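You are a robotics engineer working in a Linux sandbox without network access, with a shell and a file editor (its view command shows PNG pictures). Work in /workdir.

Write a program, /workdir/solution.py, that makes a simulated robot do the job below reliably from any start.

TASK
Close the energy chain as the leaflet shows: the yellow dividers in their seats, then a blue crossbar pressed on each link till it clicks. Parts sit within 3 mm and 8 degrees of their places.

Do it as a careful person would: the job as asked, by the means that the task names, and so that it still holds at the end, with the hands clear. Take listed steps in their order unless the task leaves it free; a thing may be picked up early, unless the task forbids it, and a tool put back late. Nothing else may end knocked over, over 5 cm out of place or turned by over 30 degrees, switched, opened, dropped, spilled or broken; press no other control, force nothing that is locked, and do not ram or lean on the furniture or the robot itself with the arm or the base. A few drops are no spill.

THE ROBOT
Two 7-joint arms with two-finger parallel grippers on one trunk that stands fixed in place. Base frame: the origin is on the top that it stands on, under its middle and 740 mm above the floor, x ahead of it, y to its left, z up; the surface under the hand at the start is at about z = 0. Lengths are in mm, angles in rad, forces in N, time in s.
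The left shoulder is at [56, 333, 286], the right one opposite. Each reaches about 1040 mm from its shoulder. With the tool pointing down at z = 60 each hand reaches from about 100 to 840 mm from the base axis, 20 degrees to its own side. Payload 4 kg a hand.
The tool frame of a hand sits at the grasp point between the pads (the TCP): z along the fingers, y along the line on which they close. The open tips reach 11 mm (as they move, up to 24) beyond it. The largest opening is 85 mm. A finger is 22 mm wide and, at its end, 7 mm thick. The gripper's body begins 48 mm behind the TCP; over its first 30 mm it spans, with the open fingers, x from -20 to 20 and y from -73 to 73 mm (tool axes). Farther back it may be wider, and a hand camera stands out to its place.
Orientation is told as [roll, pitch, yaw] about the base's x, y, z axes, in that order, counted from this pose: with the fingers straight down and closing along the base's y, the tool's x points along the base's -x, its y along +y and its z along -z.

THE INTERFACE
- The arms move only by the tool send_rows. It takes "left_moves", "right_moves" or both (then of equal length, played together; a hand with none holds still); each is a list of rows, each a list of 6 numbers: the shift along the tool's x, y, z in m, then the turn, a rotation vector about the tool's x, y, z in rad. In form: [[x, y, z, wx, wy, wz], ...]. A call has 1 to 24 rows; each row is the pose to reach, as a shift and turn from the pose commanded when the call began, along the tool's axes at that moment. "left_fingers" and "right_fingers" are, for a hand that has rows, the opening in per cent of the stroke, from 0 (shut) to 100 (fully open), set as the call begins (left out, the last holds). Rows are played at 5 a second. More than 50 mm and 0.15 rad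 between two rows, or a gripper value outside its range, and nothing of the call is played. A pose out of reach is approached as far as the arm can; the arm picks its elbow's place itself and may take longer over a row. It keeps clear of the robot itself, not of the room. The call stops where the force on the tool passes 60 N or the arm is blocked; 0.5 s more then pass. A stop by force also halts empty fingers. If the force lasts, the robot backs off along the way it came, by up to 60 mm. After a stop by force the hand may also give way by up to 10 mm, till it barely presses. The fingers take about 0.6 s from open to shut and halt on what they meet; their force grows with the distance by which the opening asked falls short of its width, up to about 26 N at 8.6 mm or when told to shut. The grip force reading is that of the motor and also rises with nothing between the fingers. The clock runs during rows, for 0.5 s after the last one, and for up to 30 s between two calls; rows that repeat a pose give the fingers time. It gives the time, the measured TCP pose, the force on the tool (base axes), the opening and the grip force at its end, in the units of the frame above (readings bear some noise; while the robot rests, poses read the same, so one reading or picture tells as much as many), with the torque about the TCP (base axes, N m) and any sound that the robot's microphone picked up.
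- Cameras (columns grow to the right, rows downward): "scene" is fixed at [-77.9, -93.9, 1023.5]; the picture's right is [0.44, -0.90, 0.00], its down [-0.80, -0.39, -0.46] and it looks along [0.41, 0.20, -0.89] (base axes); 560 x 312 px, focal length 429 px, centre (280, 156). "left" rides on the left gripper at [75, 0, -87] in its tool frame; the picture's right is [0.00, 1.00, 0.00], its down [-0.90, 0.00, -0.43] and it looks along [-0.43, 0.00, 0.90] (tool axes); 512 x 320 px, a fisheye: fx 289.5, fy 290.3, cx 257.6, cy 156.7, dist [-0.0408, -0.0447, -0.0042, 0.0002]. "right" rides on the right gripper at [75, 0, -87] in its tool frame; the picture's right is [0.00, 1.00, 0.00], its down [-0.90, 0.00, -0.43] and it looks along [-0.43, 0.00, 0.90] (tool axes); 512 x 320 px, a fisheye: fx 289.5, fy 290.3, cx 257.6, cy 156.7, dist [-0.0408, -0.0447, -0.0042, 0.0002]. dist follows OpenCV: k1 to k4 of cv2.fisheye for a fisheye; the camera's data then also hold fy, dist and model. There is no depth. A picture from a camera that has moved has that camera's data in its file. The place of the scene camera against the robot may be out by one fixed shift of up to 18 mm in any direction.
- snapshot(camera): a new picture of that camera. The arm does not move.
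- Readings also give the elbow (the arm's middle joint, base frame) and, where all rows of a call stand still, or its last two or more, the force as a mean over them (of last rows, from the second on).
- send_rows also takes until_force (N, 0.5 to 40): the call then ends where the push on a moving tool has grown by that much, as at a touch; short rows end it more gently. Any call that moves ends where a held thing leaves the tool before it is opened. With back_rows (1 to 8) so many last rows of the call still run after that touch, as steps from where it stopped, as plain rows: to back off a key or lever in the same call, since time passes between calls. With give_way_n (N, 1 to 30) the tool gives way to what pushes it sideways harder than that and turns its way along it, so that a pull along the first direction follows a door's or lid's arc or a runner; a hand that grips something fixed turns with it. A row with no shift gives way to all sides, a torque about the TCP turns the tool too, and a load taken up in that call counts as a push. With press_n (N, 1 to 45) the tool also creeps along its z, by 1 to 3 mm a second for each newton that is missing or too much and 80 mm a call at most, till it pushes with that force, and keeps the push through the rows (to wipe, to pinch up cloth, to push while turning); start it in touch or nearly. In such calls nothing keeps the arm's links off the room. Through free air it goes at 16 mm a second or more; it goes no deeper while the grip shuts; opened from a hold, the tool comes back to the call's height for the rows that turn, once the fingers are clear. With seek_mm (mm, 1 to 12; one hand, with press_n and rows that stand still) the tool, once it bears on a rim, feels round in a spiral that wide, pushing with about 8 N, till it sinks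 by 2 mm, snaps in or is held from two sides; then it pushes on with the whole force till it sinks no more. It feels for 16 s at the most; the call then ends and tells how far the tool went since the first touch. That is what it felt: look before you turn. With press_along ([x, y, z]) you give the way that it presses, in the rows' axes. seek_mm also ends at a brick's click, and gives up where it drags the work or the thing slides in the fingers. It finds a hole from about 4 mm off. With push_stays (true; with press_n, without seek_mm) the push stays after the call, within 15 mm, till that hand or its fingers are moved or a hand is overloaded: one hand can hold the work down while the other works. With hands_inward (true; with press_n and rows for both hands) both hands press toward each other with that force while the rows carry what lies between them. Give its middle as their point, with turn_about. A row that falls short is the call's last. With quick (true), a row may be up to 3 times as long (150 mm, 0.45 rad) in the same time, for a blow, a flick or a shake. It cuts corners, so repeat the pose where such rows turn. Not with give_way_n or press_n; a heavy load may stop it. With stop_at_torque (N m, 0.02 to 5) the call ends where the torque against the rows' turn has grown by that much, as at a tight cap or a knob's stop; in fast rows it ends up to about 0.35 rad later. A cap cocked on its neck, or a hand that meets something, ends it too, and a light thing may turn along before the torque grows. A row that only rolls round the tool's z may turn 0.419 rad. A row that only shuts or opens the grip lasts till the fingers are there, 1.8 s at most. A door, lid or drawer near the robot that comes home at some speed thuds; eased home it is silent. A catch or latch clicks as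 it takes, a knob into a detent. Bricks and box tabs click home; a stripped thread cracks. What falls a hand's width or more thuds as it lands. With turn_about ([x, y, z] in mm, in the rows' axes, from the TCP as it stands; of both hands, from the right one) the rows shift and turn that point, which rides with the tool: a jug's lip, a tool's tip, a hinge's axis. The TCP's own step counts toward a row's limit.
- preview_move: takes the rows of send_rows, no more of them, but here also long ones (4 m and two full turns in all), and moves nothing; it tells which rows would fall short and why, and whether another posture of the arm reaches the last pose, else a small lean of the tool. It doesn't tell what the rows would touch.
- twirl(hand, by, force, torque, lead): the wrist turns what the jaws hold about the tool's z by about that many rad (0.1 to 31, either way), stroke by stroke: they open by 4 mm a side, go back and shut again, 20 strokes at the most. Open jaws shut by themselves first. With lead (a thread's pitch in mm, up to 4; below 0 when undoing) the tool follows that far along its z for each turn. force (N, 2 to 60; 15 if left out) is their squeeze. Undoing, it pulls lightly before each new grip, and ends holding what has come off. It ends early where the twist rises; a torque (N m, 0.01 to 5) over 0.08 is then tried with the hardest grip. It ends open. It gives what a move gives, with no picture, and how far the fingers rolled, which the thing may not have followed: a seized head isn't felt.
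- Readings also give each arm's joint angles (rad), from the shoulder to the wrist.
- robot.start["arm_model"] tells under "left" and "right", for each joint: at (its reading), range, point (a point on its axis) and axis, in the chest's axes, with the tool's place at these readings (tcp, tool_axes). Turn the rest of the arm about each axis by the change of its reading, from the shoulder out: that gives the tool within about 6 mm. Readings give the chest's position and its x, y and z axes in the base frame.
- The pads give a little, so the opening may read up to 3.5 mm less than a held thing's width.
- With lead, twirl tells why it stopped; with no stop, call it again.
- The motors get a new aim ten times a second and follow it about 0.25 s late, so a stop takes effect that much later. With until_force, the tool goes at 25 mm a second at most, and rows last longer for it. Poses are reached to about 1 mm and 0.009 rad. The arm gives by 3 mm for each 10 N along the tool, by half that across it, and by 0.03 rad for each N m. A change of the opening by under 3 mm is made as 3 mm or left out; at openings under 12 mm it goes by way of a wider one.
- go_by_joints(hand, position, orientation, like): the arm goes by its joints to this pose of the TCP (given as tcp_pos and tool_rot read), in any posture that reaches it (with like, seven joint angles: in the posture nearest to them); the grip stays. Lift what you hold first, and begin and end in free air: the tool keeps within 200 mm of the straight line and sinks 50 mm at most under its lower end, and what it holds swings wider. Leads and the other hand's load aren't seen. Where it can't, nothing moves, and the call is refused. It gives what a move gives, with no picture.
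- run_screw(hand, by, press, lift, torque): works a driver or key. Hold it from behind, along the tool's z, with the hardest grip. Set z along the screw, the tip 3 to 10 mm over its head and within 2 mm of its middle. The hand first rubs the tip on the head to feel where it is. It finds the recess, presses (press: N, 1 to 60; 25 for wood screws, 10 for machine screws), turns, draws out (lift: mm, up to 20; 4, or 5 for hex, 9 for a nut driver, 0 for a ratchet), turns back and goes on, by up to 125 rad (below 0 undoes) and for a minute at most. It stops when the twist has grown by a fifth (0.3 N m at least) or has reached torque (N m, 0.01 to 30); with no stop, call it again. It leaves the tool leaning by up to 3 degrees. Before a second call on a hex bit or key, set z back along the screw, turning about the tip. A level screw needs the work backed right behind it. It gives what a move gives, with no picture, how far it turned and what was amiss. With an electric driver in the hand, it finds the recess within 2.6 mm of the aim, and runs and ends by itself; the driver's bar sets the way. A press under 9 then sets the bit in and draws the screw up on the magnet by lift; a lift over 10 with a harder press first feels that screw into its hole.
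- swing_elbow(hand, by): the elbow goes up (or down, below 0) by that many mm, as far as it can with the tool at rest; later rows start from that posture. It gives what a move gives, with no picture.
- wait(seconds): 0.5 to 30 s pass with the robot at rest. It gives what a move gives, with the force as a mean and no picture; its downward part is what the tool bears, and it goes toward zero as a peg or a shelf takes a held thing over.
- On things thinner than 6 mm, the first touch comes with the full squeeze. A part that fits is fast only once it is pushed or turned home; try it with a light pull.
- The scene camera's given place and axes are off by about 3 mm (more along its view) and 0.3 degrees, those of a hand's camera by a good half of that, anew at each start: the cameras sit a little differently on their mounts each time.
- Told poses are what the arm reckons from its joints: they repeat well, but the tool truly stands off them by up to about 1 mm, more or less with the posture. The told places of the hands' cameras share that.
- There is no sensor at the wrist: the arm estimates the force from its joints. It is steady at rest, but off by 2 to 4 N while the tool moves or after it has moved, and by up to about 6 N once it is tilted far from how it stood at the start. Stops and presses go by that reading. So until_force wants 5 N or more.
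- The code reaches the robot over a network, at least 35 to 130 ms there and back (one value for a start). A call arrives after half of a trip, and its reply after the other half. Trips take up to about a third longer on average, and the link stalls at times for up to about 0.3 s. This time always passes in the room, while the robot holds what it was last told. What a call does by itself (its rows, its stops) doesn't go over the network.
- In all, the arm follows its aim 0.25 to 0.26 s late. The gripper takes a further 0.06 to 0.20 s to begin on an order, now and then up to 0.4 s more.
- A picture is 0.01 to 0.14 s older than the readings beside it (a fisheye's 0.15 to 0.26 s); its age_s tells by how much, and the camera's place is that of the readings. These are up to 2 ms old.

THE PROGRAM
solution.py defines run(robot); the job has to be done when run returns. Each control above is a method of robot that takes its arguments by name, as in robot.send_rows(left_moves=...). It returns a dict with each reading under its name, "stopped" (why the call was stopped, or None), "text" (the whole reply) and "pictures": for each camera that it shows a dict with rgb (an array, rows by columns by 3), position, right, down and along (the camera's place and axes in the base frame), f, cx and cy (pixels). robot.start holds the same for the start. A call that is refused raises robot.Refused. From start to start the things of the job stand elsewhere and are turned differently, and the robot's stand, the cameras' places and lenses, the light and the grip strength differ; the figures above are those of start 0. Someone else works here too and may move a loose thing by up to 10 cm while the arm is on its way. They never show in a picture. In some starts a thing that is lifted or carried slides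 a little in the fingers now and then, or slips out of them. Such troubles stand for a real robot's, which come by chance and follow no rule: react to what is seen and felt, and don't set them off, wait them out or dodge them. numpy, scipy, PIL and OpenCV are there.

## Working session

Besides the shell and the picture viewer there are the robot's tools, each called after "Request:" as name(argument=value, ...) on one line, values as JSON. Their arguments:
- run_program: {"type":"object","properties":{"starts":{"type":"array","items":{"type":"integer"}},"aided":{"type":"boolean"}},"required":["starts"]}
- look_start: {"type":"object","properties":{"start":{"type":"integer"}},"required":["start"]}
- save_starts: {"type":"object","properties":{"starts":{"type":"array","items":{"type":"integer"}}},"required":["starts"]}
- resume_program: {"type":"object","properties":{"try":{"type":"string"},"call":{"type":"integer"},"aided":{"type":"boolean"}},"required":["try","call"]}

Start 0 reads:
t: 0.0
left_tcp_pos: [431.9, 330.3, 298.0]
left_tool_rot: [0.0, -0.002, 0.0]
left_wrist_force: [0.0, 0.0, 0.0]
left_torque: [0.0, 0.0, 0.0]
left_gripper_width: 85.3
left_grip_force: 0.1
left_joint angles: [-0.942, 0.534, -1.452, 1.674, 0.538, 1.419, 2.562]
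left_elbow: [174.0, 506.0, 651.1]
right_tcp_pos: [374.6, -32.5, 302.6]
right_tool_rot: [-0.002, 0.0, 0.002]
right_wrist_force: [0.0, 0.0, 0.0]
right_torque: [0.0, 0.0, 0.0]
right_gripper_width: 85.3
right_grip_force: 0.0
right_joint angles: [0.681, 0.312, -0.105, 1.499, 0.035, 1.332, 2.356]
right_elbow: [163.0, -252.9, 685.8]
chest position: [0.1, 0.1, 285.8]
chest axes: [[1.0, 0.0, 0.0], [0.0, 1.0, 0.0], [0.0, 0.0, 1.0]]
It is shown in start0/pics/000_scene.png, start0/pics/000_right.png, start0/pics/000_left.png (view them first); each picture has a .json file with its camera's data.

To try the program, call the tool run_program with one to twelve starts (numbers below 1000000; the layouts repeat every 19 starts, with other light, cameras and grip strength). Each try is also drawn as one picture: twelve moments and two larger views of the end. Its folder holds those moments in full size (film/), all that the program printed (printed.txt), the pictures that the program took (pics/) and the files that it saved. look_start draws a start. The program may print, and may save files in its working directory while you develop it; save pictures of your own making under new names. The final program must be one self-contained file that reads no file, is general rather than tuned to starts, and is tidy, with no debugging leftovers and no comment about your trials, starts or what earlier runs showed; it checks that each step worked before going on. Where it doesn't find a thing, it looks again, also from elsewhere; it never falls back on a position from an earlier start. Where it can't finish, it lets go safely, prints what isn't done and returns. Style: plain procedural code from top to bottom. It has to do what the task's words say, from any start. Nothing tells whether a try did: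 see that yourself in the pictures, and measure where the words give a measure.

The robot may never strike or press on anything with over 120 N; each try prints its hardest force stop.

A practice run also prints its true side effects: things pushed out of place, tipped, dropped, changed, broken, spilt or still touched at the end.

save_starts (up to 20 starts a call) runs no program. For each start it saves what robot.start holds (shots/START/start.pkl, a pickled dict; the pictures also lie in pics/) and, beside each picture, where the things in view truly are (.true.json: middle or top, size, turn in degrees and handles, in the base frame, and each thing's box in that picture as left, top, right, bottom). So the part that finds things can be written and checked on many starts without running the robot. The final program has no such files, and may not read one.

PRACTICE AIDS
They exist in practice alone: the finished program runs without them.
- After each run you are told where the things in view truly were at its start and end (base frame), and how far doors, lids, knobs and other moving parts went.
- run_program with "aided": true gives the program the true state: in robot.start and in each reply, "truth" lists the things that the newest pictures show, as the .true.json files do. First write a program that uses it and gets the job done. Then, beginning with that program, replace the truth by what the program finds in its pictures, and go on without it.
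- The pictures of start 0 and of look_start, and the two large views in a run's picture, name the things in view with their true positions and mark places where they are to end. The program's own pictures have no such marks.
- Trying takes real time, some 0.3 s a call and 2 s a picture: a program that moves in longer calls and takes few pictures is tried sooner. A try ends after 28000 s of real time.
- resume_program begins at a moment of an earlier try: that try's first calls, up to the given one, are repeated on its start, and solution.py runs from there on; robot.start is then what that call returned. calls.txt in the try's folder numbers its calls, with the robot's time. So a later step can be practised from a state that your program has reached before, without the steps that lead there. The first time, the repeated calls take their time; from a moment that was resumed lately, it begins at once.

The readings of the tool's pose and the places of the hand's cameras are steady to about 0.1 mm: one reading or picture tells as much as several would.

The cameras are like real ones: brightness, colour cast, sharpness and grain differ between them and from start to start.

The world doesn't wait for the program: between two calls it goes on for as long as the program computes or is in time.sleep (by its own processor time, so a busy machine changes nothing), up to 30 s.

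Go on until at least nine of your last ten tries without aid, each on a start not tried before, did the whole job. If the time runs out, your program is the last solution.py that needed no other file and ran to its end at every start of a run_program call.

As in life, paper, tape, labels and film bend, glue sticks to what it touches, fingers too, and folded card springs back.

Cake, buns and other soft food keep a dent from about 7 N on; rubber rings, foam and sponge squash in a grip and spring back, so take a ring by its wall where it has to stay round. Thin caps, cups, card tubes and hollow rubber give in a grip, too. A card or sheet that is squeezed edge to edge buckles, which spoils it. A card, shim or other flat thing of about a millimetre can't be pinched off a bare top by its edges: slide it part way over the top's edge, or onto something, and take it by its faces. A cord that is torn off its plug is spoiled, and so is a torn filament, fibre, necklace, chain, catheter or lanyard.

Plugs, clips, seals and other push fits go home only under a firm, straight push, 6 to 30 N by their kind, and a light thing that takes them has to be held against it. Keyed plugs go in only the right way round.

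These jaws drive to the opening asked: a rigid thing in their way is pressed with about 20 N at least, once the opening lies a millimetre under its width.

```bash
cd /workdir; ls -laR . | head -50; cat start0/pics/*.json; nproc; free -g; python3 -c "import cv2, scipy, numpy; print(cv2.__version__, scipy.__version__, numpy.__version__)"
```

```text
.:
total 16
drwxr-xr-x  4 agent agent 4096 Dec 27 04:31 .
drwxr-xr-x 22 root  root  4096 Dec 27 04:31 ..
drwxr-xr-x  2 agent agent 4096 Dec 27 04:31 pics
drwxr-xr-x  3 agent agent 4096 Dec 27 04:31 start0

./pics:
total 8
drwxr-xr-x 2 agent agent 4096 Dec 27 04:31 .
drwxr-xr-x 4 agent agent 4096 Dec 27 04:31 ..

./start0:
total 12
drwxr-xr-x 3 agent agent 4096 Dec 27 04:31 .
drwxr-xr-x 4 agent agent 4096 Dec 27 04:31 ..
drwxr-xr-x 2 agent agent 4096 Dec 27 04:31 pics

./start0/pics:
total 924
drwxr-xr-x 2 agent agent   4096 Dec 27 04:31 .
drwxr-xr-x 3 agent agent   4096 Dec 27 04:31 ..
-rw-r--r-- 1 agent agent    271 Jan  1  1970 000_left.json
-rw-r--r-- 1 agent agent 274755 Jan  1  1970 000_left.png
-rw-r--r-- 1 agent agent    269 Jan  1  1970 000_right.json
-rw-r--r-- 1 agent agent 295095 Jan  1  1970 000_right.png
-rw-r--r-- 1 agent agent    193 Jan  1  1970 000_scene.json
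-rw-r--r-- 1 agent agent 344567 Jan  1  1970 000_scene.png
{"position": [357.3, 330.9, 383.9], "right": [-0.0015, 1.0, -0.0003], "down": [0.9022, 0.0015, 0.4314], "along": [0.4314, 0.0004, -0.9022], "f": 289.5, "cx": 257.6, "cy": 156.7, "fy": 290.3, "dist": [-0.0408, -0.0447, -0.0042, 0.0002], "model": "fisheye", "age_s": 0.176}{"position": [299.1, -32.3, 389.4], "right": [-0.0029, 1.0, -0.001], "down": [0.9024, 0.003, 0.4308], "along": [0.4308, 0.0004, -0.9025], "f": 289.5, "cx": 257.6, "cy": 156.7, "fy": 290.3, "dist": [-0.0408, -0.0447, -0.0042, 0.0002], "model": "fisheye", "age_s": 0.211}{"position": [-77.9, -93.9, 1023.5], "right": [0.4409, -0.8976, 0.0], "down": [-0.7985, -0.3922, -0.4567], "along": [0.41, 0.2014, -0.8896], "f": 428.6, "cx": 280.0, "cy": 156.0, "age_s": 0.13}2
               total        used        free      shared  buff/cache   available
Mem:               3           0           3           0           0           3
Swap:              0           0           0
4.12.0 1.16.1 2.3.5
```

View /workdir/start0/pics/000_scene.png

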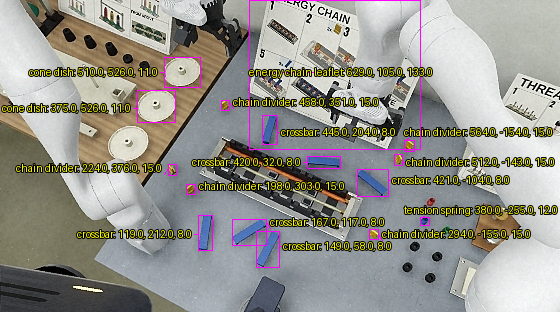

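View /workdir/start0/pics/000_right.png

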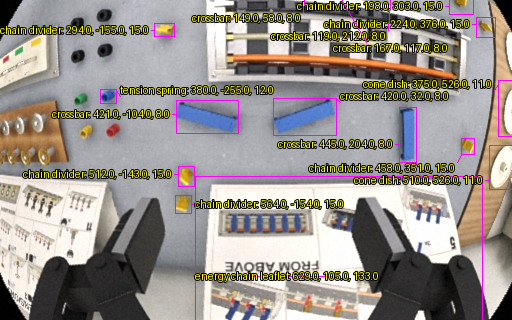

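View /workdir/start0/pics/000_left.png

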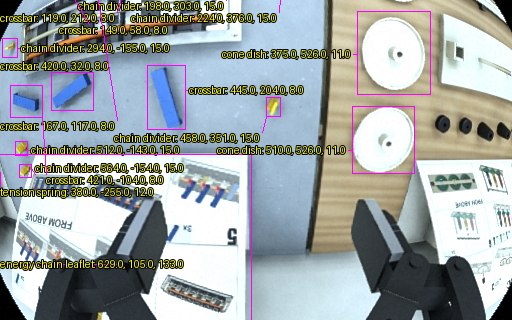

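Request:
save_starts(starts=[0,1,2,3,4,5,6,7,8,9,10,11,12,13,14,15,16,17,18])

```text
shots/0: start.pkl, pics/000_scene.true.json, pics/000_right.true.json, pics/000_left.true.json
shots/1: start.pkl, pics/000_scene.true.json, pics/000_right.true.json, pics/000_left.true.json
shots/2: start.pkl, pics/000_scene.true.json, pics/000_right.true.json, pics/000_left.true.json
shots/3: start.pkl, pics/000_scene.true.json, pics/000_right.true.json, pics/000_left.true.json
shots/4: start.pkl, pics/000_scene.true.json, pics/000_right.true.json, pics/000_left.true.json
shots/5: start.pkl, pics/000_scene.true.json, pics/000_right.true.json, pics/000_left.true.json
shots/6: start.pkl, pics/000_scene.true.json, pics/000_right.true.json, pics/000_left.true.json
shots/7: start.pkl, pics/000_scene.true.json, pics/000_right.true.json, pics/000_left.true.json
shots/8: start.pkl, pics/000_scene.true.json, pics/000_right.true.json, pics/000_left.true.json
shots/9: start.pkl, pics/000_scene.true.json, pics/000_right.true.json, pics/000_left.true.json
shots/10: start.pkl, pics/000_scene.true.json, pics/000_right.true.json, pics/000_left.true.json
shots/11: start.pkl, pics/000_scene.true.json, pics/000_right.true.json, pics/000_left.true.json
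shots/12: start.pkl, pics/000_scene.true.json, pics/000_right.true.json, pics/000_left.true.json
shots/13: start.pkl, pics/000_scene.true.json, pics/000_right.true.json, pics/000_left.true.json
shots/14: start.pkl, pics/000_scene.true.json, pics/000_right.true.json, pics/000_left.true.json
shots/15: start.pkl, pics/000_scene.true.json, pics/000_right.true.json, pics/000_left.true.json
shots/16: start.pkl, pics/000_scene.true.json, pics/000_right.true.json, pics/000_left.true.json
shots/17: start.pkl, pics/000_scene.true.json, pics/000_right.true.json, pics/000_left.true.json
shots/18: start.pkl, pics/000_scene.true.json, pics/000_right.true.json, pics/000_left.true.json
```

```bash
cd /workdir; ls -R shots/0; cat shots/0/pics/000_scene.true.json; echo; python3 -c "
import pickle
s=pickle.load(open('shots/0/start.pkl','rb'))
for k,v in s.items():
    if k=='pictures':
        for c,p in v.items(): print(c,{a:(b if a!='rgb' else b.shape) for a,b in p.items()})
    else: print(k,v)
"
```

```text
shots/0:
pics
start.pkl

shots/0/pics:
000_left.json
000_left.png
000_left.true.json
000_right.json
000_right.png
000_right.true.json
000_scene.json
000_scene.png
000_scene.true.json
{"time_s": 0.0, "things": [{"name": "chain divider", "centre": [458.0, 351.0, 15.0], "size": [18.0, 12.0, 29.0], "yaw": -22.0, "tilt": 0, "foot_top_z": [0.0, 30.0], "box": [221, 100, 229, 110]}, {"name": "chain divider", "centre": [294.0, -155.0, 15.0], "size": [18.0, 12.0, 29.0], "yaw": -103.0, "tilt": 0, "foot_top_z": [0.0, 30.0], "box": [369, 229, 378, 239]}, {"name": "chain divider", "centre": [198.0, 303.0, 15.0], "size": [18.0, 12.0, 29.0], "yaw": 158.0, "tilt": 0, "foot_top_z": [0.0, 30.0], "box": [186, 184, 195, 194]}, {"name": "chain divider", "centre": [564.0, -154.0, 15.0], "size": [18.0, 12.0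, 29.0], "yaw": 70.0, "tilt": 0, "foot_top_z": [0.0, 30.0], "box": [404, 140, 414, 151]}, {"name": "chain divider", "centre": [224.0, 376.0, 15.0], "size": [18.0, 12.0, 29.0], "yaw": -116.0, "tilt": 0, "foot_top_z": [0.0, 30.0], "box": [168, 164, 176, 175]}, {"name": "chain divider", "centre": [512.0, -143.0, 15.0], "size": [18.0, 12.0, 29.0], "yaw": -134.0, "tilt": 0, "foot_top_z": [0.0, 30.0], "box": [394, 154, 402, 165]}, {"name": "crossbar", "centre": [119.0, 212.0, 8.0], "size": [20.0, 84.0, 15.0], "yaw": -68.0, "tilt": 0, "foot_top_z": [0.0, 15.0], "box": [198, 215, 212, 250]}, {"name": "crossbar", "centre": [445.0, 204.0, 8.0], "size": [20.0, 84.0, 15.0], "yaw": -78.0, "tilt": 0, "foot_top_z": [0.0, 15.0], "box": [262, 115, 277, 144]}, {"name": "crossbar", "centre": [420.0, 32.0, 8.0], "size": [20.0, 84.0, 15.0], "yaw": -159.0, "tilt": 0, "foot_top_z": [0.0, 15.0], "box": [307, 156, 340, 168]}, {"name": "crossbar", "centre": [149.0, 58.0, 8.0], "size": [20.0, 84.0, 15.0], "yaw": -90.0, "tilt": 0, "foot_top_z": [0.0, 15.0], "box": [256, 231, 279, 267]}, {"name": "crossbar", "centre": [167.0, 117.0, 8.0], "size": [20.0, 84.0, 15.0], "yaw": 60.0, "tilt": 0, "foot_top_z": [0.0, 15.0], "box": [232, 219, 266, 245]}, {"name": "crossbar", "centre": [421.0, -104.0, 8.0], "size": [20.0, 84.0, 15.0], "yaw": -17.0, "tilt": 0, "foot_top_z": [0.0, 15.0], "box": [357, 169, 388, 196]}, {"name": "cone dish", "centre": [375.0, 526.0, 11.0], "size": [108.0, 108.0, 21.0], "yaw": -90.0, "tilt": 0, "foot_top_z": [0.0, 21.0], "box": [137, 90, 175, 122]}, {"name": "energy chain leaflet", "centre": [629.0, 105.0, 133.0], "size": [420.0, 193.0, 265.0], "yaw": -90.0, "tilt": 0, "foot_top_z": [0.0, 265.0], "box": [249, 0, 420, 149]}, {"name": "cone dish", "centre": [510.0, 526.0, 11.0], "size":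 [108.0, 108.0, 21.0], "yaw": -90.0, "tilt": 0, "foot_top_z": [0.0, 21.0], "box": [164, 57, 200, 87]}, {"name": "tension spring", "centre": [380.0, -255.0, 12.0], "size": [15.0, 15.0, 24.0], "yaw": -90.0, "tilt": 0, "foot_top_z": [0.0, 24.0], "box": [420, 217, 429, 225]}]}
stopped None
text t: 0.0
left_tcp_pos: [431.9, 330.3, 298.0]
left_tool_rot: [0.0, -0.002, 0.0]
left_wrist_force: [0.0, 0.0, 0.0]
left_torque: [0.0, 0.0, 0.0]
left_gripper_width: 85.3
left_grip_force: 0.1
left_joint angles: [-0.942, 0.534, -1.452, 1.674, 0.538, 1.419, 2.562]
left_elbow: [174.0, 506.0, 651.1]
right_tcp_pos: [374.6, -32.5, 302.6]
right_tool_rot: [-0.002, 0.0, 0.002]
right_wrist_force: [0.0, 0.0, 0.0]
right_torque: [0.0, 0.0, 0.0]
right_gripper_width: 85.3
right_grip_force: 0.0
right_joint angles: [0.681, 0.312, -0.105, 1.499, 0.035, 1.332, 2.356]
right_elbow: [163.0, -252.9, 685.8]
chest position: [0.1, 0.1, 285.8]
chest axes: [[1.0, 0.0, 0.0], [0.0, 1.0, 0.0], [0.0, 0.0, 1.0]]
t 0.0
left_tcp_pos [431.9, 330.3, 298.0]
left_tool_rot [0.0, -0.002, 0.0]
left_wrist_force [0.0, 0.0, 0.0]
left_torque [0.0, 0.0, 0.0]
left_gripper_width 85.3
left_grip_force 0.1
left_joint angles [-0.942, 0.534, -1.452, 1.674, 0.538, 1.419, 2.562]
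left_elbow [174.0, 506.0, 651.1]
right_tcp_pos [374.6, -32.5, 302.6]
right_tool_rot [-0.002, 0.0, 0.002]
right_wrist_force [0.0, 0.0, 0.0]
right_torque [0.0, 0.0, 0.0]
right_gripper_width 85.3
right_grip_force 0.0
right_joint angles [0.681, 0.312, -0.105, 1.499, 0.035, 1.332, 2.356]
right_elbow [163.0, -252.9, 685.8]
chest position [0.1, 0.1, 285.8]
chest axes [[1.0, 0.0, 0.0], [0.0, 1.0, 0.0], [0.0, 0.0, 1.0]]
scene {'position': array([ -77.9,  -93.9, 1023.5]), 'right': array([ 0.4409, -0.8976,  0.    ]), 'down': array([-0.7985, -0.3922, -0.4567]), 'along': array([ 0.41  ,  0.2014, -0.8896]), 'f': 428.6, 'cx': 280.0, 'cy': 156.0, 'age_s': 0.13, 'rgb': (312, 560, 3)}
right {'position': array([299.1, -32.3, 389.4]), 'right': array([-0.0029,  1.    , -0.001 ]), 'down': array([0.9024, 0.003 , 0.4308]), 'along': array([ 4.308e-01,  4.000e-04, -9.025e-01]), 'f': 289.5, 'cx': 257.6, 'cy': 156.7, 'fy': 290.3, 'dist': array([-0.0408, -0.0447, -0.0042,  0.0002]), 'model': 'fisheye', 'age_s': 0.211, 'rgb': (320, 512, 3)}
left {'position': array([357.3, 330.9, 383.9]), 'right': array([-1.5e-03,  1.0e+00, -3.0e-04]), 'down': array([0.9022, 0.0015, 0.4314]), 'along': array([ 4.314e-01,  4.000e-04, -9.022e-01]), 'f': 289.5, 'cx': 257.6, 'cy': 156.7, 'fy': 290.3, 'dist': array([-0.0408, -0.0447, -0.0042,  0.0002]), 'model': 'fisheye', 'age_s': 0.176, 'rgb': (320, 512, 3)}
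arm_model {'left': {'at': [-0.943, 0.53442, -1.45159, 1.67447, 0.53756, 1.41895, 2.56267], 'range': [[-3.05433, 3.05433], [-2.19911, 2.19911], [-3.05433, 3.05433], [0.03491, 2.53073], [-3.05433, 3.05433], [-2.04204, 2.04204], [-3.05433, 3.05433]], 'point': [[60.0, 330.0, -128.3], [55.6, 333.2, 0.0], [113.4, 423.6, 181.1], [173.8, 505.5, 365.3], [343.8, 388.0, 337.4], [431.4, 330.7, 321.6], [431.6, 330.4, 154.2]], 'axis': [[0.0, 0.0, -1.0], [-0.8094, 0.5873, 0.0], [0.2991, 0.4123, 0.8606], [0.4055, 0.7614, -0.5057], [0.8281, -0.5403, -0.1494], [0.5465, 0.8375, 0.0006], [0.0019, -0.0005, -1.0]], 'slides': [False, False, False, False, False, False, False], 'tcp': [431.9, 330.4, 12.1], 'tool_axes': [[-1.0, -0.0008, -0.0019], [-0.0008, 1.0, -0.0005], [0.0019, -0.0005, -1.0]]}, 'right': {'at': [0.68015, 0.31206, -0.10385, 1.49924, 0.03421, 1.33238, 2.35689], 'range': [[-3.05433, 3.05433], [-2.19911, 2.19911], [-3.05433, 3.05433], [0.03491, 2.53073], [-3.05433, 3.05433], [-2.04204, 2.04204], [-3.05433, 3.05433]], 'point': [[60.0, -330.0, -128.3], [63.4, -334.2, 0.0], [117.6, -298.5, 200.3], [163.3, -253.4, 400.7], [301.9, -105.4, 351.6], [374.4, -32.4, 326.5], [374.4, -32.5, 159.1]], 'axis': [[0.0, 0.0, 1.0], [-0.6289, 0.7775, 0.0], [-0.2387, -0.1931, -0.9517], [-0.7022, 0.7112, 0.0318], [-0.6861, -0.688, 0.2365], [-0.7083, 0.7059, -0.0015], [-0.0008, 0.0013, 1.0]], 'slides': [False, False, False, False, False, False, False], 'tcp': [374.5, -32.7, 17.0], 'tool_axes': [[-1.0, -0.0024, -0.0008], [-0.0024, 1.0, -0.0013], [0.0008, -0.0013, -1.0]]}}
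```

Request:
look_start(start=1)

```text
t: 0.0
left_tcp_pos: [451.5, 303.3, 299.4]
left_tool_rot: [-0.002, 0.0, 0.0]
left_wrist_force: [0.0, 0.0, 0.0]
left_torque: [0.0, 0.0, 0.0]
left_gripper_width: 85.1
left_grip_force: 0.1
left_joint angles: [-0.796, 0.541, -1.363, 1.609, 0.532, 1.429, 2.525]
left_elbow: [200.1, 488.1, 649.9]
right_tcp_pos: [454.8, -67.0, 265.3]
right_tool_rot: [0.0, 0.0, 0.002]
right_wrist_force: [0.0, 0.0, 0.0]
right_torque: [0.0, 0.0, 0.0]
right_gripper_width: 85.1
right_grip_force: 0.0
right_joint angles: [0.29, 0.471, -0.463, 1.435, 0.213, 1.286, 2.374]
right_elbow: [242.9, -282.0, 662.0]
chest position: [-0.0, 0.1, 285.8]
chest axes: [[1.0, 0.0004, 0.0], [-0.0004, 1.0, 0.0], [0.0, 0.0, 1.0]]
pictures: runs/002_start1/pics/000_scene.png, runs/002_start1/pics/000_right.png, runs/002_start1/pics/000_left.png
```

```bash
cd /workdir; mkdir -p v; python3 -c "
import pickle, numpy as np
from PIL import Image
for cam in ['scene','right','left']:
    ims=[pickle.load(open(f'shots/{i}/start.pkl','rb'))['pictures'][cam]['rgb'] for i in range(19)]
    h,w,_=ims[0].shape
    for part,(a,b) in enumerate([(0,9),(9,19)]):
        sub=ims[a:b]
        n=len(sub); rows=(n+2)//3
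        M=np.zeros((rows*h,3*w,3),np.uint8)
        for k,im in enumerate(sub): M[k//3*h:k//3*h+h,k%3*w:k%3*w+w]=im
        Image.fromarray(M).save(f'v/all_{cam}_{part}.png')
Image.fromarray(pickle.load(open('shots/0/start.pkl','rb'))['pictures']['scene']['rgb']).resize((1680,936),Image.LANCZOS).save('v/s0.png')
"
```

```text
(no output)
```

View /workdir/v/s0.png

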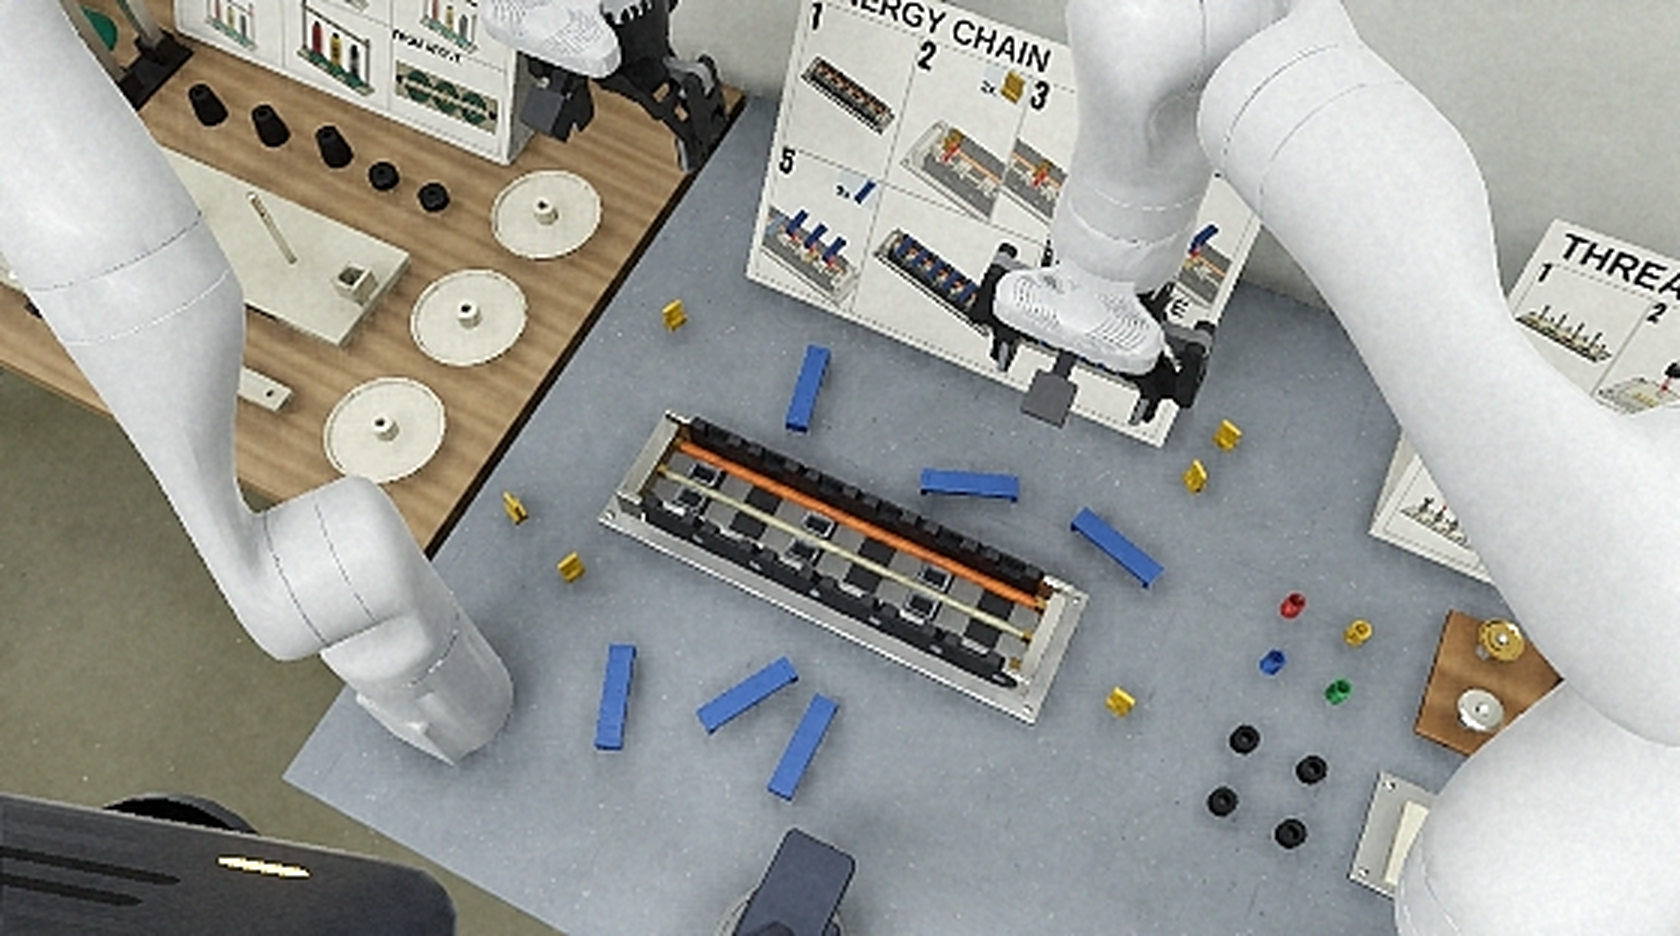

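View /workdir/v/all_scene_0.png

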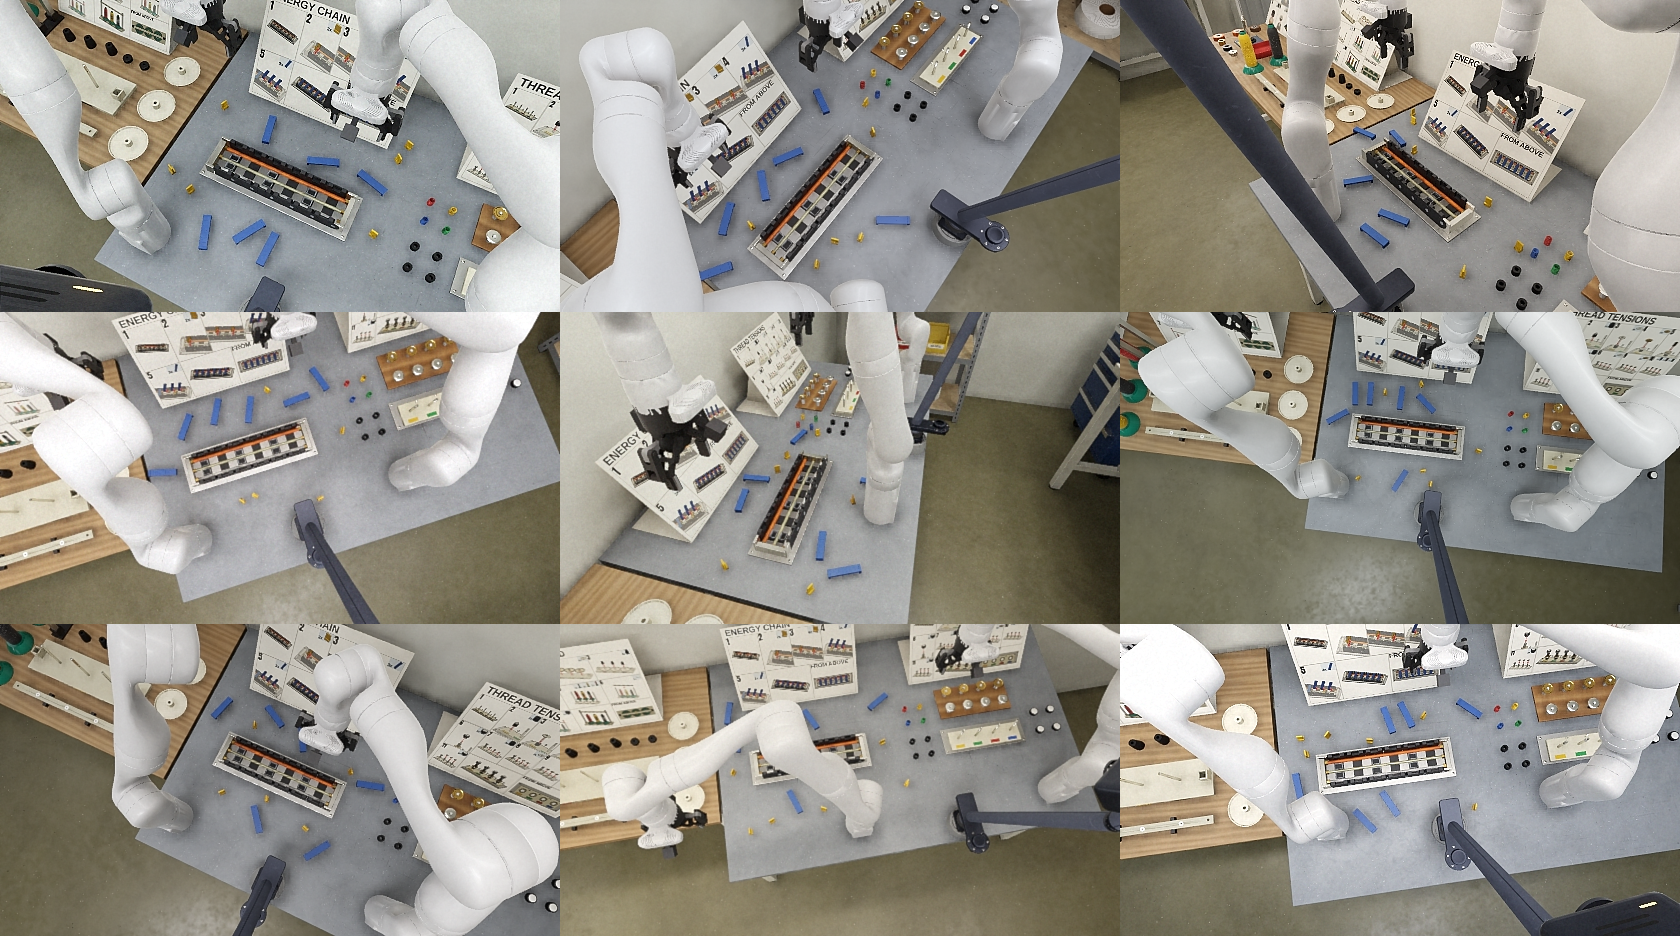

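View /workdir/v/all_scene_1.png

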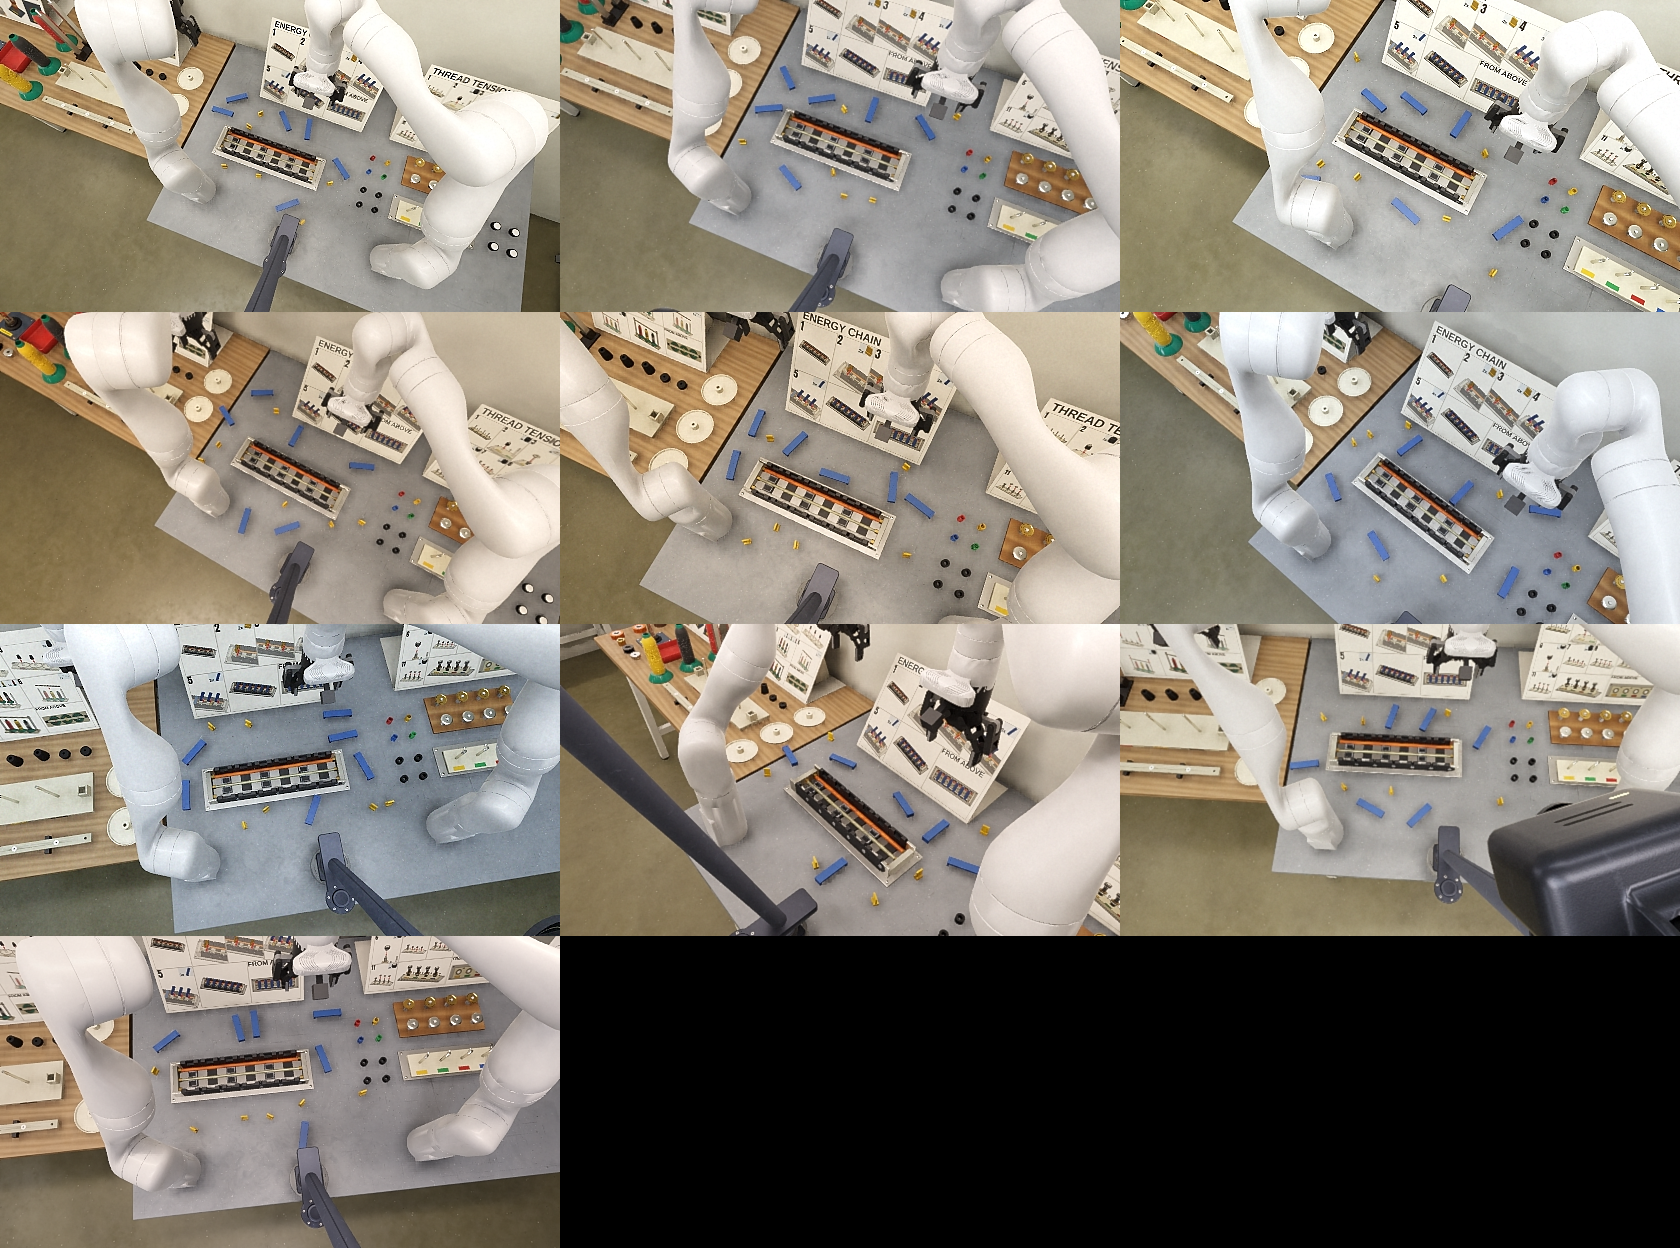

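```bash
cd /workdir; python3 -c "
import json,pickle
for i in range(19):
    th={}
    for c in ['scene','left','right']:
        for t in json.load(open(f'shots/{i}/pics/000_{c}.true.json'))['things']:
            th[(t['name'],tuple(t.get('centre',t.get('top',[]))))]=t
    s=pickle.load(open(f'shots/{i}/start.pkl','rb'))
    print(i,'L',s['left_tcp_pos'],'R',s['right_tcp_pos'], 'chest',s['chest position'], 'sh', s['arm_model']['left']['point'][0], s['arm_model']['right']['point'][0])
    for n in ['chain divider','crossbar','energy chain leaflet']:
        print('   ',n,[(int(t['centre'][0]),int(t['centre'][1]),int(t['centre'][2]),int(t['yaw']))+((t['tilt'],) if t['tilt'] else ()) for k,t in th.items() if k[0]==n])
    print('    other',sorted(set(k[0] for k in th)-{'chain divider','crossbar','energy chain leaflet'}))
"
```

```text
0 L [431.9, 330.3, 298.0] R [374.6, -32.5, 302.6] chest [0.1, 0.1, 285.8] sh [60.0, 330.0, -128.3] [60.0, -330.0, -128.3]
    chain divider [(458, 351, 15, -22), (294, -155, 15, -103), (198, 303, 15, 158), (564, -154, 15, 70), (224, 376, 15, -116), (512, -143, 15, -134)]
    crossbar [(119, 212, 8, -68), (445, 204, 8, -78), (420, 32, 8, -159), (149, 58, 8, -90), (167, 117, 8, 60), (421, -104, 8, -17)]
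    energy chain leaflet [(629, 105, 133, -90)]
    other ['cone dish', 'tension spring']
1 L [451.5, 303.3, 299.4] R [454.8, -67.0, 265.3] chest [-0.0, 0.1, 285.8] sh [60.0, 330.0, -128.3] [60.0, -330.0, -128.3]
    chain divider [(166, 166, 15, 108), (211, 211, 15, -158), (401, 311, 15, 166), (391, -160, 15, -86), (210, 284, 15, 121), (316, -94, 15, -36)]
    crossbar [(451, 211, 8, -128), (392, 447, 8, 149), (463, 336, 8, -151), (456, 108, 8, -26), (497, -86, 8, -120), (127, 80, 8, -53)]
    energy chain leaflet [(614, 181, 133, -87)]
    other ['tension spring']
2 L [408.5, 460.2, 286.3] R [371.4, 61.9, 317.2] chest [-0.3, 0.0, 285.8] sh [60.0, 330.0, -128.3] [60.0, -330.0, -128.3]
    chain divider [(548, 529, 15, 10), (366, -71, 15, 86), (514, 487, 15, -84), (212, -32, 15, -149), (410, 362, 15, -174), (419, 69, 15, 98)]
    crossbar [(411, 450, 8, 170), (96, 460, 8, 175), (195, 365, 8, -116), (342, 543, 8, -163), (119, 180, 8, 9), (191, 193, 8, 25)]
    energy chain leaflet [(591, 219, 133, -85)]
    other ['spacer bush', 'tension spring']
3 L [473.0, 411.2, 316.7] R [455.1, -63.6, 281.8] chest [0.1, -0.1, 285.8] sh [60.0, 330.0, -128.3] [60.0, -330.0, -128.3]
    chain divider [(133, 124, 15, 47), (440, -9, 15, 33), (415, 400, 15, -23), (245, -193, 15, 149), (129, 166, 15, -143), (66, -61, 15, -78)]
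    crossbar [(286, 373, 8, 165), (403, 269, 8, 54), (421, 165, 8, -117), (397, 63, 8, 68), (384, -88, 8, 5), (426, -177, 8, 107)]
    energy chain leaflet [(580, 114, 133, -90)]
    other ['cone dish', 'tension spring']
4 L [390.5, 596.9, 349.9] R [376.3, 13.1, 365.4] chest [0.2, 0.1, 285.9] sh [60.0, 330.0, -128.3] [60.0, -330.0, -128.3]
    chain divider [(143, 314, 15, -61), (410, 176, 15, 61), (410, 607, 15, -37), (415, 249, 15, -151), (180, 612, 15, -115), (346, 26, 15, 50)]
    crossbar [(113, 545, 8, 116), (468, 397, 8, 11), (190, 487, 8, -169), (465, 303, 8, -82), (97, 226, 8, -94), (407, 62, 8, 165)]
    energy chain leaflet []
    other ['spacer bush', 'tension spring']
5 L [397.8, 578.3, 343.8] R [375.2, 29.1, 361.7] chest [-0.1, -0.0, 285.8] sh [60.0, 330.0, -128.3] [60.0, -330.0, -128.3]
    chain divider [(92, 256, 15, 137), (101, 3, 15, -5), (144, 34, 15, 106), (238, -152, 15, 73), (410, 201, 15, 1), (456, 74, 15, 28)]
    crossbar [(400, 253, 8, -87), (100, 110, 8, -116), (397, 142, 8, 89), (301, 359, 8, -144), (394, 308, 8, -83), (387, 50, 8, -40)]
    energy chain leaflet [(579, 105, 133, -90)]
    other ['cone dish', 'thumb nut']
6 L [513.8, 440.1, 331.5] R [375.9, 15.3, 260.7] chest [0.2, -0.1, 285.8] sh [60.0, 330.0, -128.3] [60.0, -330.0, -128.3]
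    chain divider [(220, 106, 15, 27), (443, 27, 15, -38), (421, 242, 15, 18), (406, -95, 15, 34), (182, 240, 15, 140), (187, -37, 15, -108)]
    crossbar [(152, 108, 8, -52), (442, 85, 8, 118), (476, 198, 8, -30), (432, 366, 8, 74), (391, -167, 8, -165), (142, -95, 8, -124)]
    energy chain leaflet [(629, 105, 133, -90)]
    other ['cone dish', 'tension spring']
7 L [64.3, 801.8, 309.2] R [375.8, 3.6, 342.2] chest [0.0, 0.1, 285.9] sh [60.0, 330.0, -128.3] [60.0, -330.0, -128.3]
    chain divider [(92, 685, 15, 0), (124, 438, 15, 62), (303, 719, 15, 149), (325, 199, 15, 108), (114, 611, 15, -67), (164, 149, 15, -38)]
    crossbar [(530, 714, 8, 77), (416, 684, 8, 68), (446, 525, 8, -74), (167, 529, 8, 109), (483, 183, 8, 32), (455, 430, 8, 114)]
    energy chain leaflet []
    other ['brass tension disc', 'steel tension disc', 'tension spring']
8 L [431.5, 616.5, 313.4] R [376.2, 8.9, 265.5] chest [0.2, 0.0, 285.8] sh [60.0, 330.0, -128.3] [60.0, -330.0, -128.3]
    chain divider [(325, 316, 15, 138), (345, 21, 15, 143), (328, 397, 15, 86), (290, 192, 15, -101), (276, 385, 15, -173), (49, -85, 15, -22)]
    crossbar [(94, 158, 8, 116), (54, 237, 8, 127), (180, 419, 8, 96), (347, 129, 8, -78), (356, 72, 8, -72), (348, -122, 8, 136)]
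    energy chain leaflet [(528, 155, 133, -89)]
    other ['cone dish', 'thumb nut']
9 L [409.8, 474.5, 329.7] R [372.9, 50.5, 310.7] chest [0.1, -0.0, 285.9] sh [60.0, 330.0, -128.3] [60.0, -330.0, -128.3]
    chain divider [(343, 268, 15, -105), (78, -39, 15, -27), (166, 291, 15, -73), (240, -86, 15, 124), (408, 246, 15, 140), (177, 162, 15, 104)]
    crossbar [(441, 362, 8, 37), (367, 390, 8, -178), (415, 148, 8, -49), (114, 29, 8, -140), (307, -108, 8, -40), (413, 53, 8, 101)]
    energy chain leaflet [(574, 69, 133, -91)]
    other ['cone dish', 'thumb nut']
10 L [513.9, 432.9, 309.7] R [365.6, -89.2, 350.1] chest [-0.1, 0.1, 285.8] sh [60.0, 330.0, -128.3] [60.0, -330.0, -128.3]
    chain divider [(176, 41, 15, 96), (196, -39, 15, 94), (229, 96, 15, 34), (429, 140, 15, -126), (217, 383, 15, -67), (535, -189, 15, -110)]
    crossbar [(170, 206, 8, 151), (346, 359, 8, 27), (467, 350, 8, -44), (466, -110, 8, 138), (461, 61, 8, -87), (438, 219, 8, 30)]
    energy chain leaflet []
    other ['cone dish', 'tension spring', 'thumb nut']
11 L [451.2, 601.0, 316.5] R [372.4, 51.6, 271.7] chest [0.1, 0.1, 285.8] sh [60.0, 330.0, -128.3] [60.0, -330.0, -128.3]
    chain divider [(199, 348, 15, -15), (151, -64, 15, 170), (184, 451, 15, -19), (419, 82, 15, -133), (508, 534, 15, 53), (215, 94, 15, -79)]
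    crossbar [(460, 320, 8, 167), (414, 422, 8, 164), (126, 466, 8, -154), (467, 176, 8, -96), (182, 194, 8, -14), (269, -52, 8, -117)]
    energy chain leaflet []
    other ['cone dish', 'spacer bush', 'tension spring']
12 L [369.3, 507.0, 331.5] R [371.1, 60.3, 319.6] chest [-0.1, 0.2, 285.9] sh [60.0, 330.0, -128.3] [60.0, -330.0, -128.3]
    chain divider [(454, 317, 15, -65), (233, -126, 15, -94), (238, 431, 15, -8), (164, 122, 15, -15), (160, 451, 15, -79), (180, -43, 15, -125)]
    crossbar [(351, 468, 8, -29), (497, 401, 8, -150), (403, 207, 8, 91), (52, 212, 8, -76), (411, -47, 8, -157), (99, 78, 8, 48)]
    energy chain leaflet [(572, 52, 133, -88)]
    other ['cone dish', 'thumb nut']
13 L [437.8, 322.4, 308.1] R [376.0, -6.7, 277.3] chest [0.1, -0.1, 285.9] sh [60.0, 330.0, -128.3] [60.0, -330.0, -128.3]
    chain divider [(330, 309, 15, 115), (188, -159, 15, 108), (50, 225, 15, -55), (410, -73, 15, -108), (113, 173, 15, 7), (94, 106, 15, -161)]
    crossbar [(358, 368, 8, -83), (217, 363, 8, -74), (304, 95, 8, 5), (323, -144, 8, -15), (346, 238, 8, -107), (342, -61, 8, 106)]
    energy chain leaflet [(529, 105, 133, -90)]
    other ['cone dish', 'tension spring']
14 L [450.1, 508.7, 310.6] R [375.8, -14.6, 356.6] chest [0.0, -0.1, 285.9] sh [60.0, 330.0, -128.3] [60.0, -330.0, -128.3]
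    chain divider [(492, 344, 15, -91), (89, 132, 15, 83), (346, 435, 15, 61), (197, -3, 15, 69), (396, 414, 15, -97), (481, 8, 15, 48)]
    crossbar [(205, 390, 8, -28), (443, 300, 8, -102), (158, 184, 8, 161), (519, -117, 8, -151), (418, 95, 8, 84), (296, -140, 8, 95)]
    energy chain leaflet []
    other ['cone dish', 'thumb nut']
15 L [490.5, 459.9, 272.0] R [376.4, -7.3, 281.5] chest [0.2, 0.2, 285.9] sh [60.0, 330.0, -128.3] [60.0, -330.0, -128.3]
    chain divider [(446, 267, 15, -143), (139, -150, 15, 44), (439, 158, 15, -129), (176, 144, 15, -59), (141, 208, 15, -169), (142, -196, 15, -83)]
    crossbar [(375, 325, 8, -136), (156, 15, 8, -119), (251, 358, 8, 87), (432, -108, 8, 176), (359, -109, 8, 4), (260, -151, 8, 108)]
    energy chain leaflet [(579, 105, 133, -90)]
    other ['cone dish', 'thumb nut']
16 L [531.2, 412.6, 304.3] R [372.7, -50.6, 352.8] chest [0.1, -0.0, 285.8] sh [60.0, 330.0, -128.3] [60.0, -330.0, -128.3]
    chain divider [(161, 102, 15, 67), (202, -57, 15, 61), (489, 438, 15, 102), (546, -101, 15, 103), (246, 434, 15, -44), (323, -77, 15, 174)]
    crossbar [(446, 331, 8, -162), (341, 456, 8, -15), (458, 96, 8, -19), (424, -134, 8, 25), (453, -20, 8, 90), (178, 63, 8, -90)]
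    energy chain leaflet [(630, 155, 133, -90)]
    other ['cone dish', 'tension spring']
17 L [441.1, 639.8, 311.0] R [376.0, 13.2, 334.2] chest [-0.0, -0.1, 285.8] sh [60.0, 330.0, -128.3] [60.0, -330.0, -128.3]
    chain divider [(417, 261, 15, 4), (191, 158, 15, -172), (196, 296, 15, 39), (177, -159, 15, 12), (424, 387, 15, -143), (462, -3, 15, 62)]
    crossbar [(260, 423, 8, -170), (137, 214, 8, 153), (441, 172, 8, -105), (124, 73, 8, 47), (384, -111, 8, 60), (437, 58, 8, -115)]
    energy chain leaflet []
    other ['cone dish', 'thumb nut']
18 L [476.1, 407.5, 300.0] R [375.5, -23.1, 355.5] chest [0.0, -0.1, 285.8] sh [60.0, 330.0, -128.3] [60.0, -330.0, -128.3]
    chain divider [(184, 155, 15, 89), (208, -9, 15, 135), (166, 296, 15, 59), (220, -184, 15, 105), (347, 401, 15, -28), (180, 84, 15, -124)]
    crossbar [(438, 366, 8, -144), (458, 152, 8, -80), (334, -88, 8, -77), (466, 101, 8, -88), (114, -2, 8, -103), (477, -120, 8, 180)]
    energy chain leaflet [(629, 155, 133, -90)]
    other ['cone dish', 'tension spring']
```

```bash
cd /workdir; cat > base.py <<'EOF'
import numpy as np, cv2
from scipy.spatial.transform import Rotation as Rot
R0 = np.diag([-1.0, 1.0, -1.0])
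def rot(rpy):
    return Rot.from_euler('xyz', rpy).as_matrix() @ R0
S = {}
def note(r):
    S['r'] = r
    return r
def pose(hand):
    r = S['r']
    return np.array(r[hand + '_tcp_pos'], float), rot(r[hand + '_tool_rot'])
def go(robot, hand, p, R, step=40, fingers=None, **kw):
    while True:
        p0, Rn = pose(hand)
        d = Rn.T @ (np.array(p, float) - p0)
        w = Rot.from_matrix(Rn.T @ R).as_rotvec()
        n = int(max(1, np.ceil(np.linalg.norm(d) / step), np.ceil(np.linalg.norm(w) / 0.13)))
        rows = [list(np.r_[d * k / n / 1000, w * k / n]) for k in range(1, min(n, 24) + 1)]
        a = {hand + '_moves': rows}
        if fingers is not None: a[hand + '_fingers'] = fingers
        r = note(robot.send_rows(**a, **kw))
        if n <= 24 or r['stopped']: return r
CAM = np.array([75, 0, -87.0])
EOF
cat base.py > solution.py; cat >> solution.py <<'EOF'
def run(robot):
    note(robot.start)
    h='right'
    def cam_at(c, pitch, yaw=0):
        R = rot([0, pitch, yaw])
        r = go(robot, h, np.array(c) - R @ CAM, R)
        print(r['text'], list(r['pictures']))
        r = robot.snapshot(camera=h)
        print(r['text'])
    note(robot.send_rows(left_moves=[[0,0.04*k,0,0,0,0] for k in range(1,5)]))
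    cam_at([380, 105, 330], -0.55)
    for y in (230, 105, -20):
        cam_at([470, y, 300], -0.5)
        cam_at([430, y, 200], -0.5)
    cam_at([200, 105, 300], 0)
    cam_at([230, 220, 180], 0)
    cam_at([230, 120, 180], 0)
    cam_at([230, 20, 180], 0)
    cam_at([290, 120, 180], 0.4)
EOF
```

```text
(no output)
```

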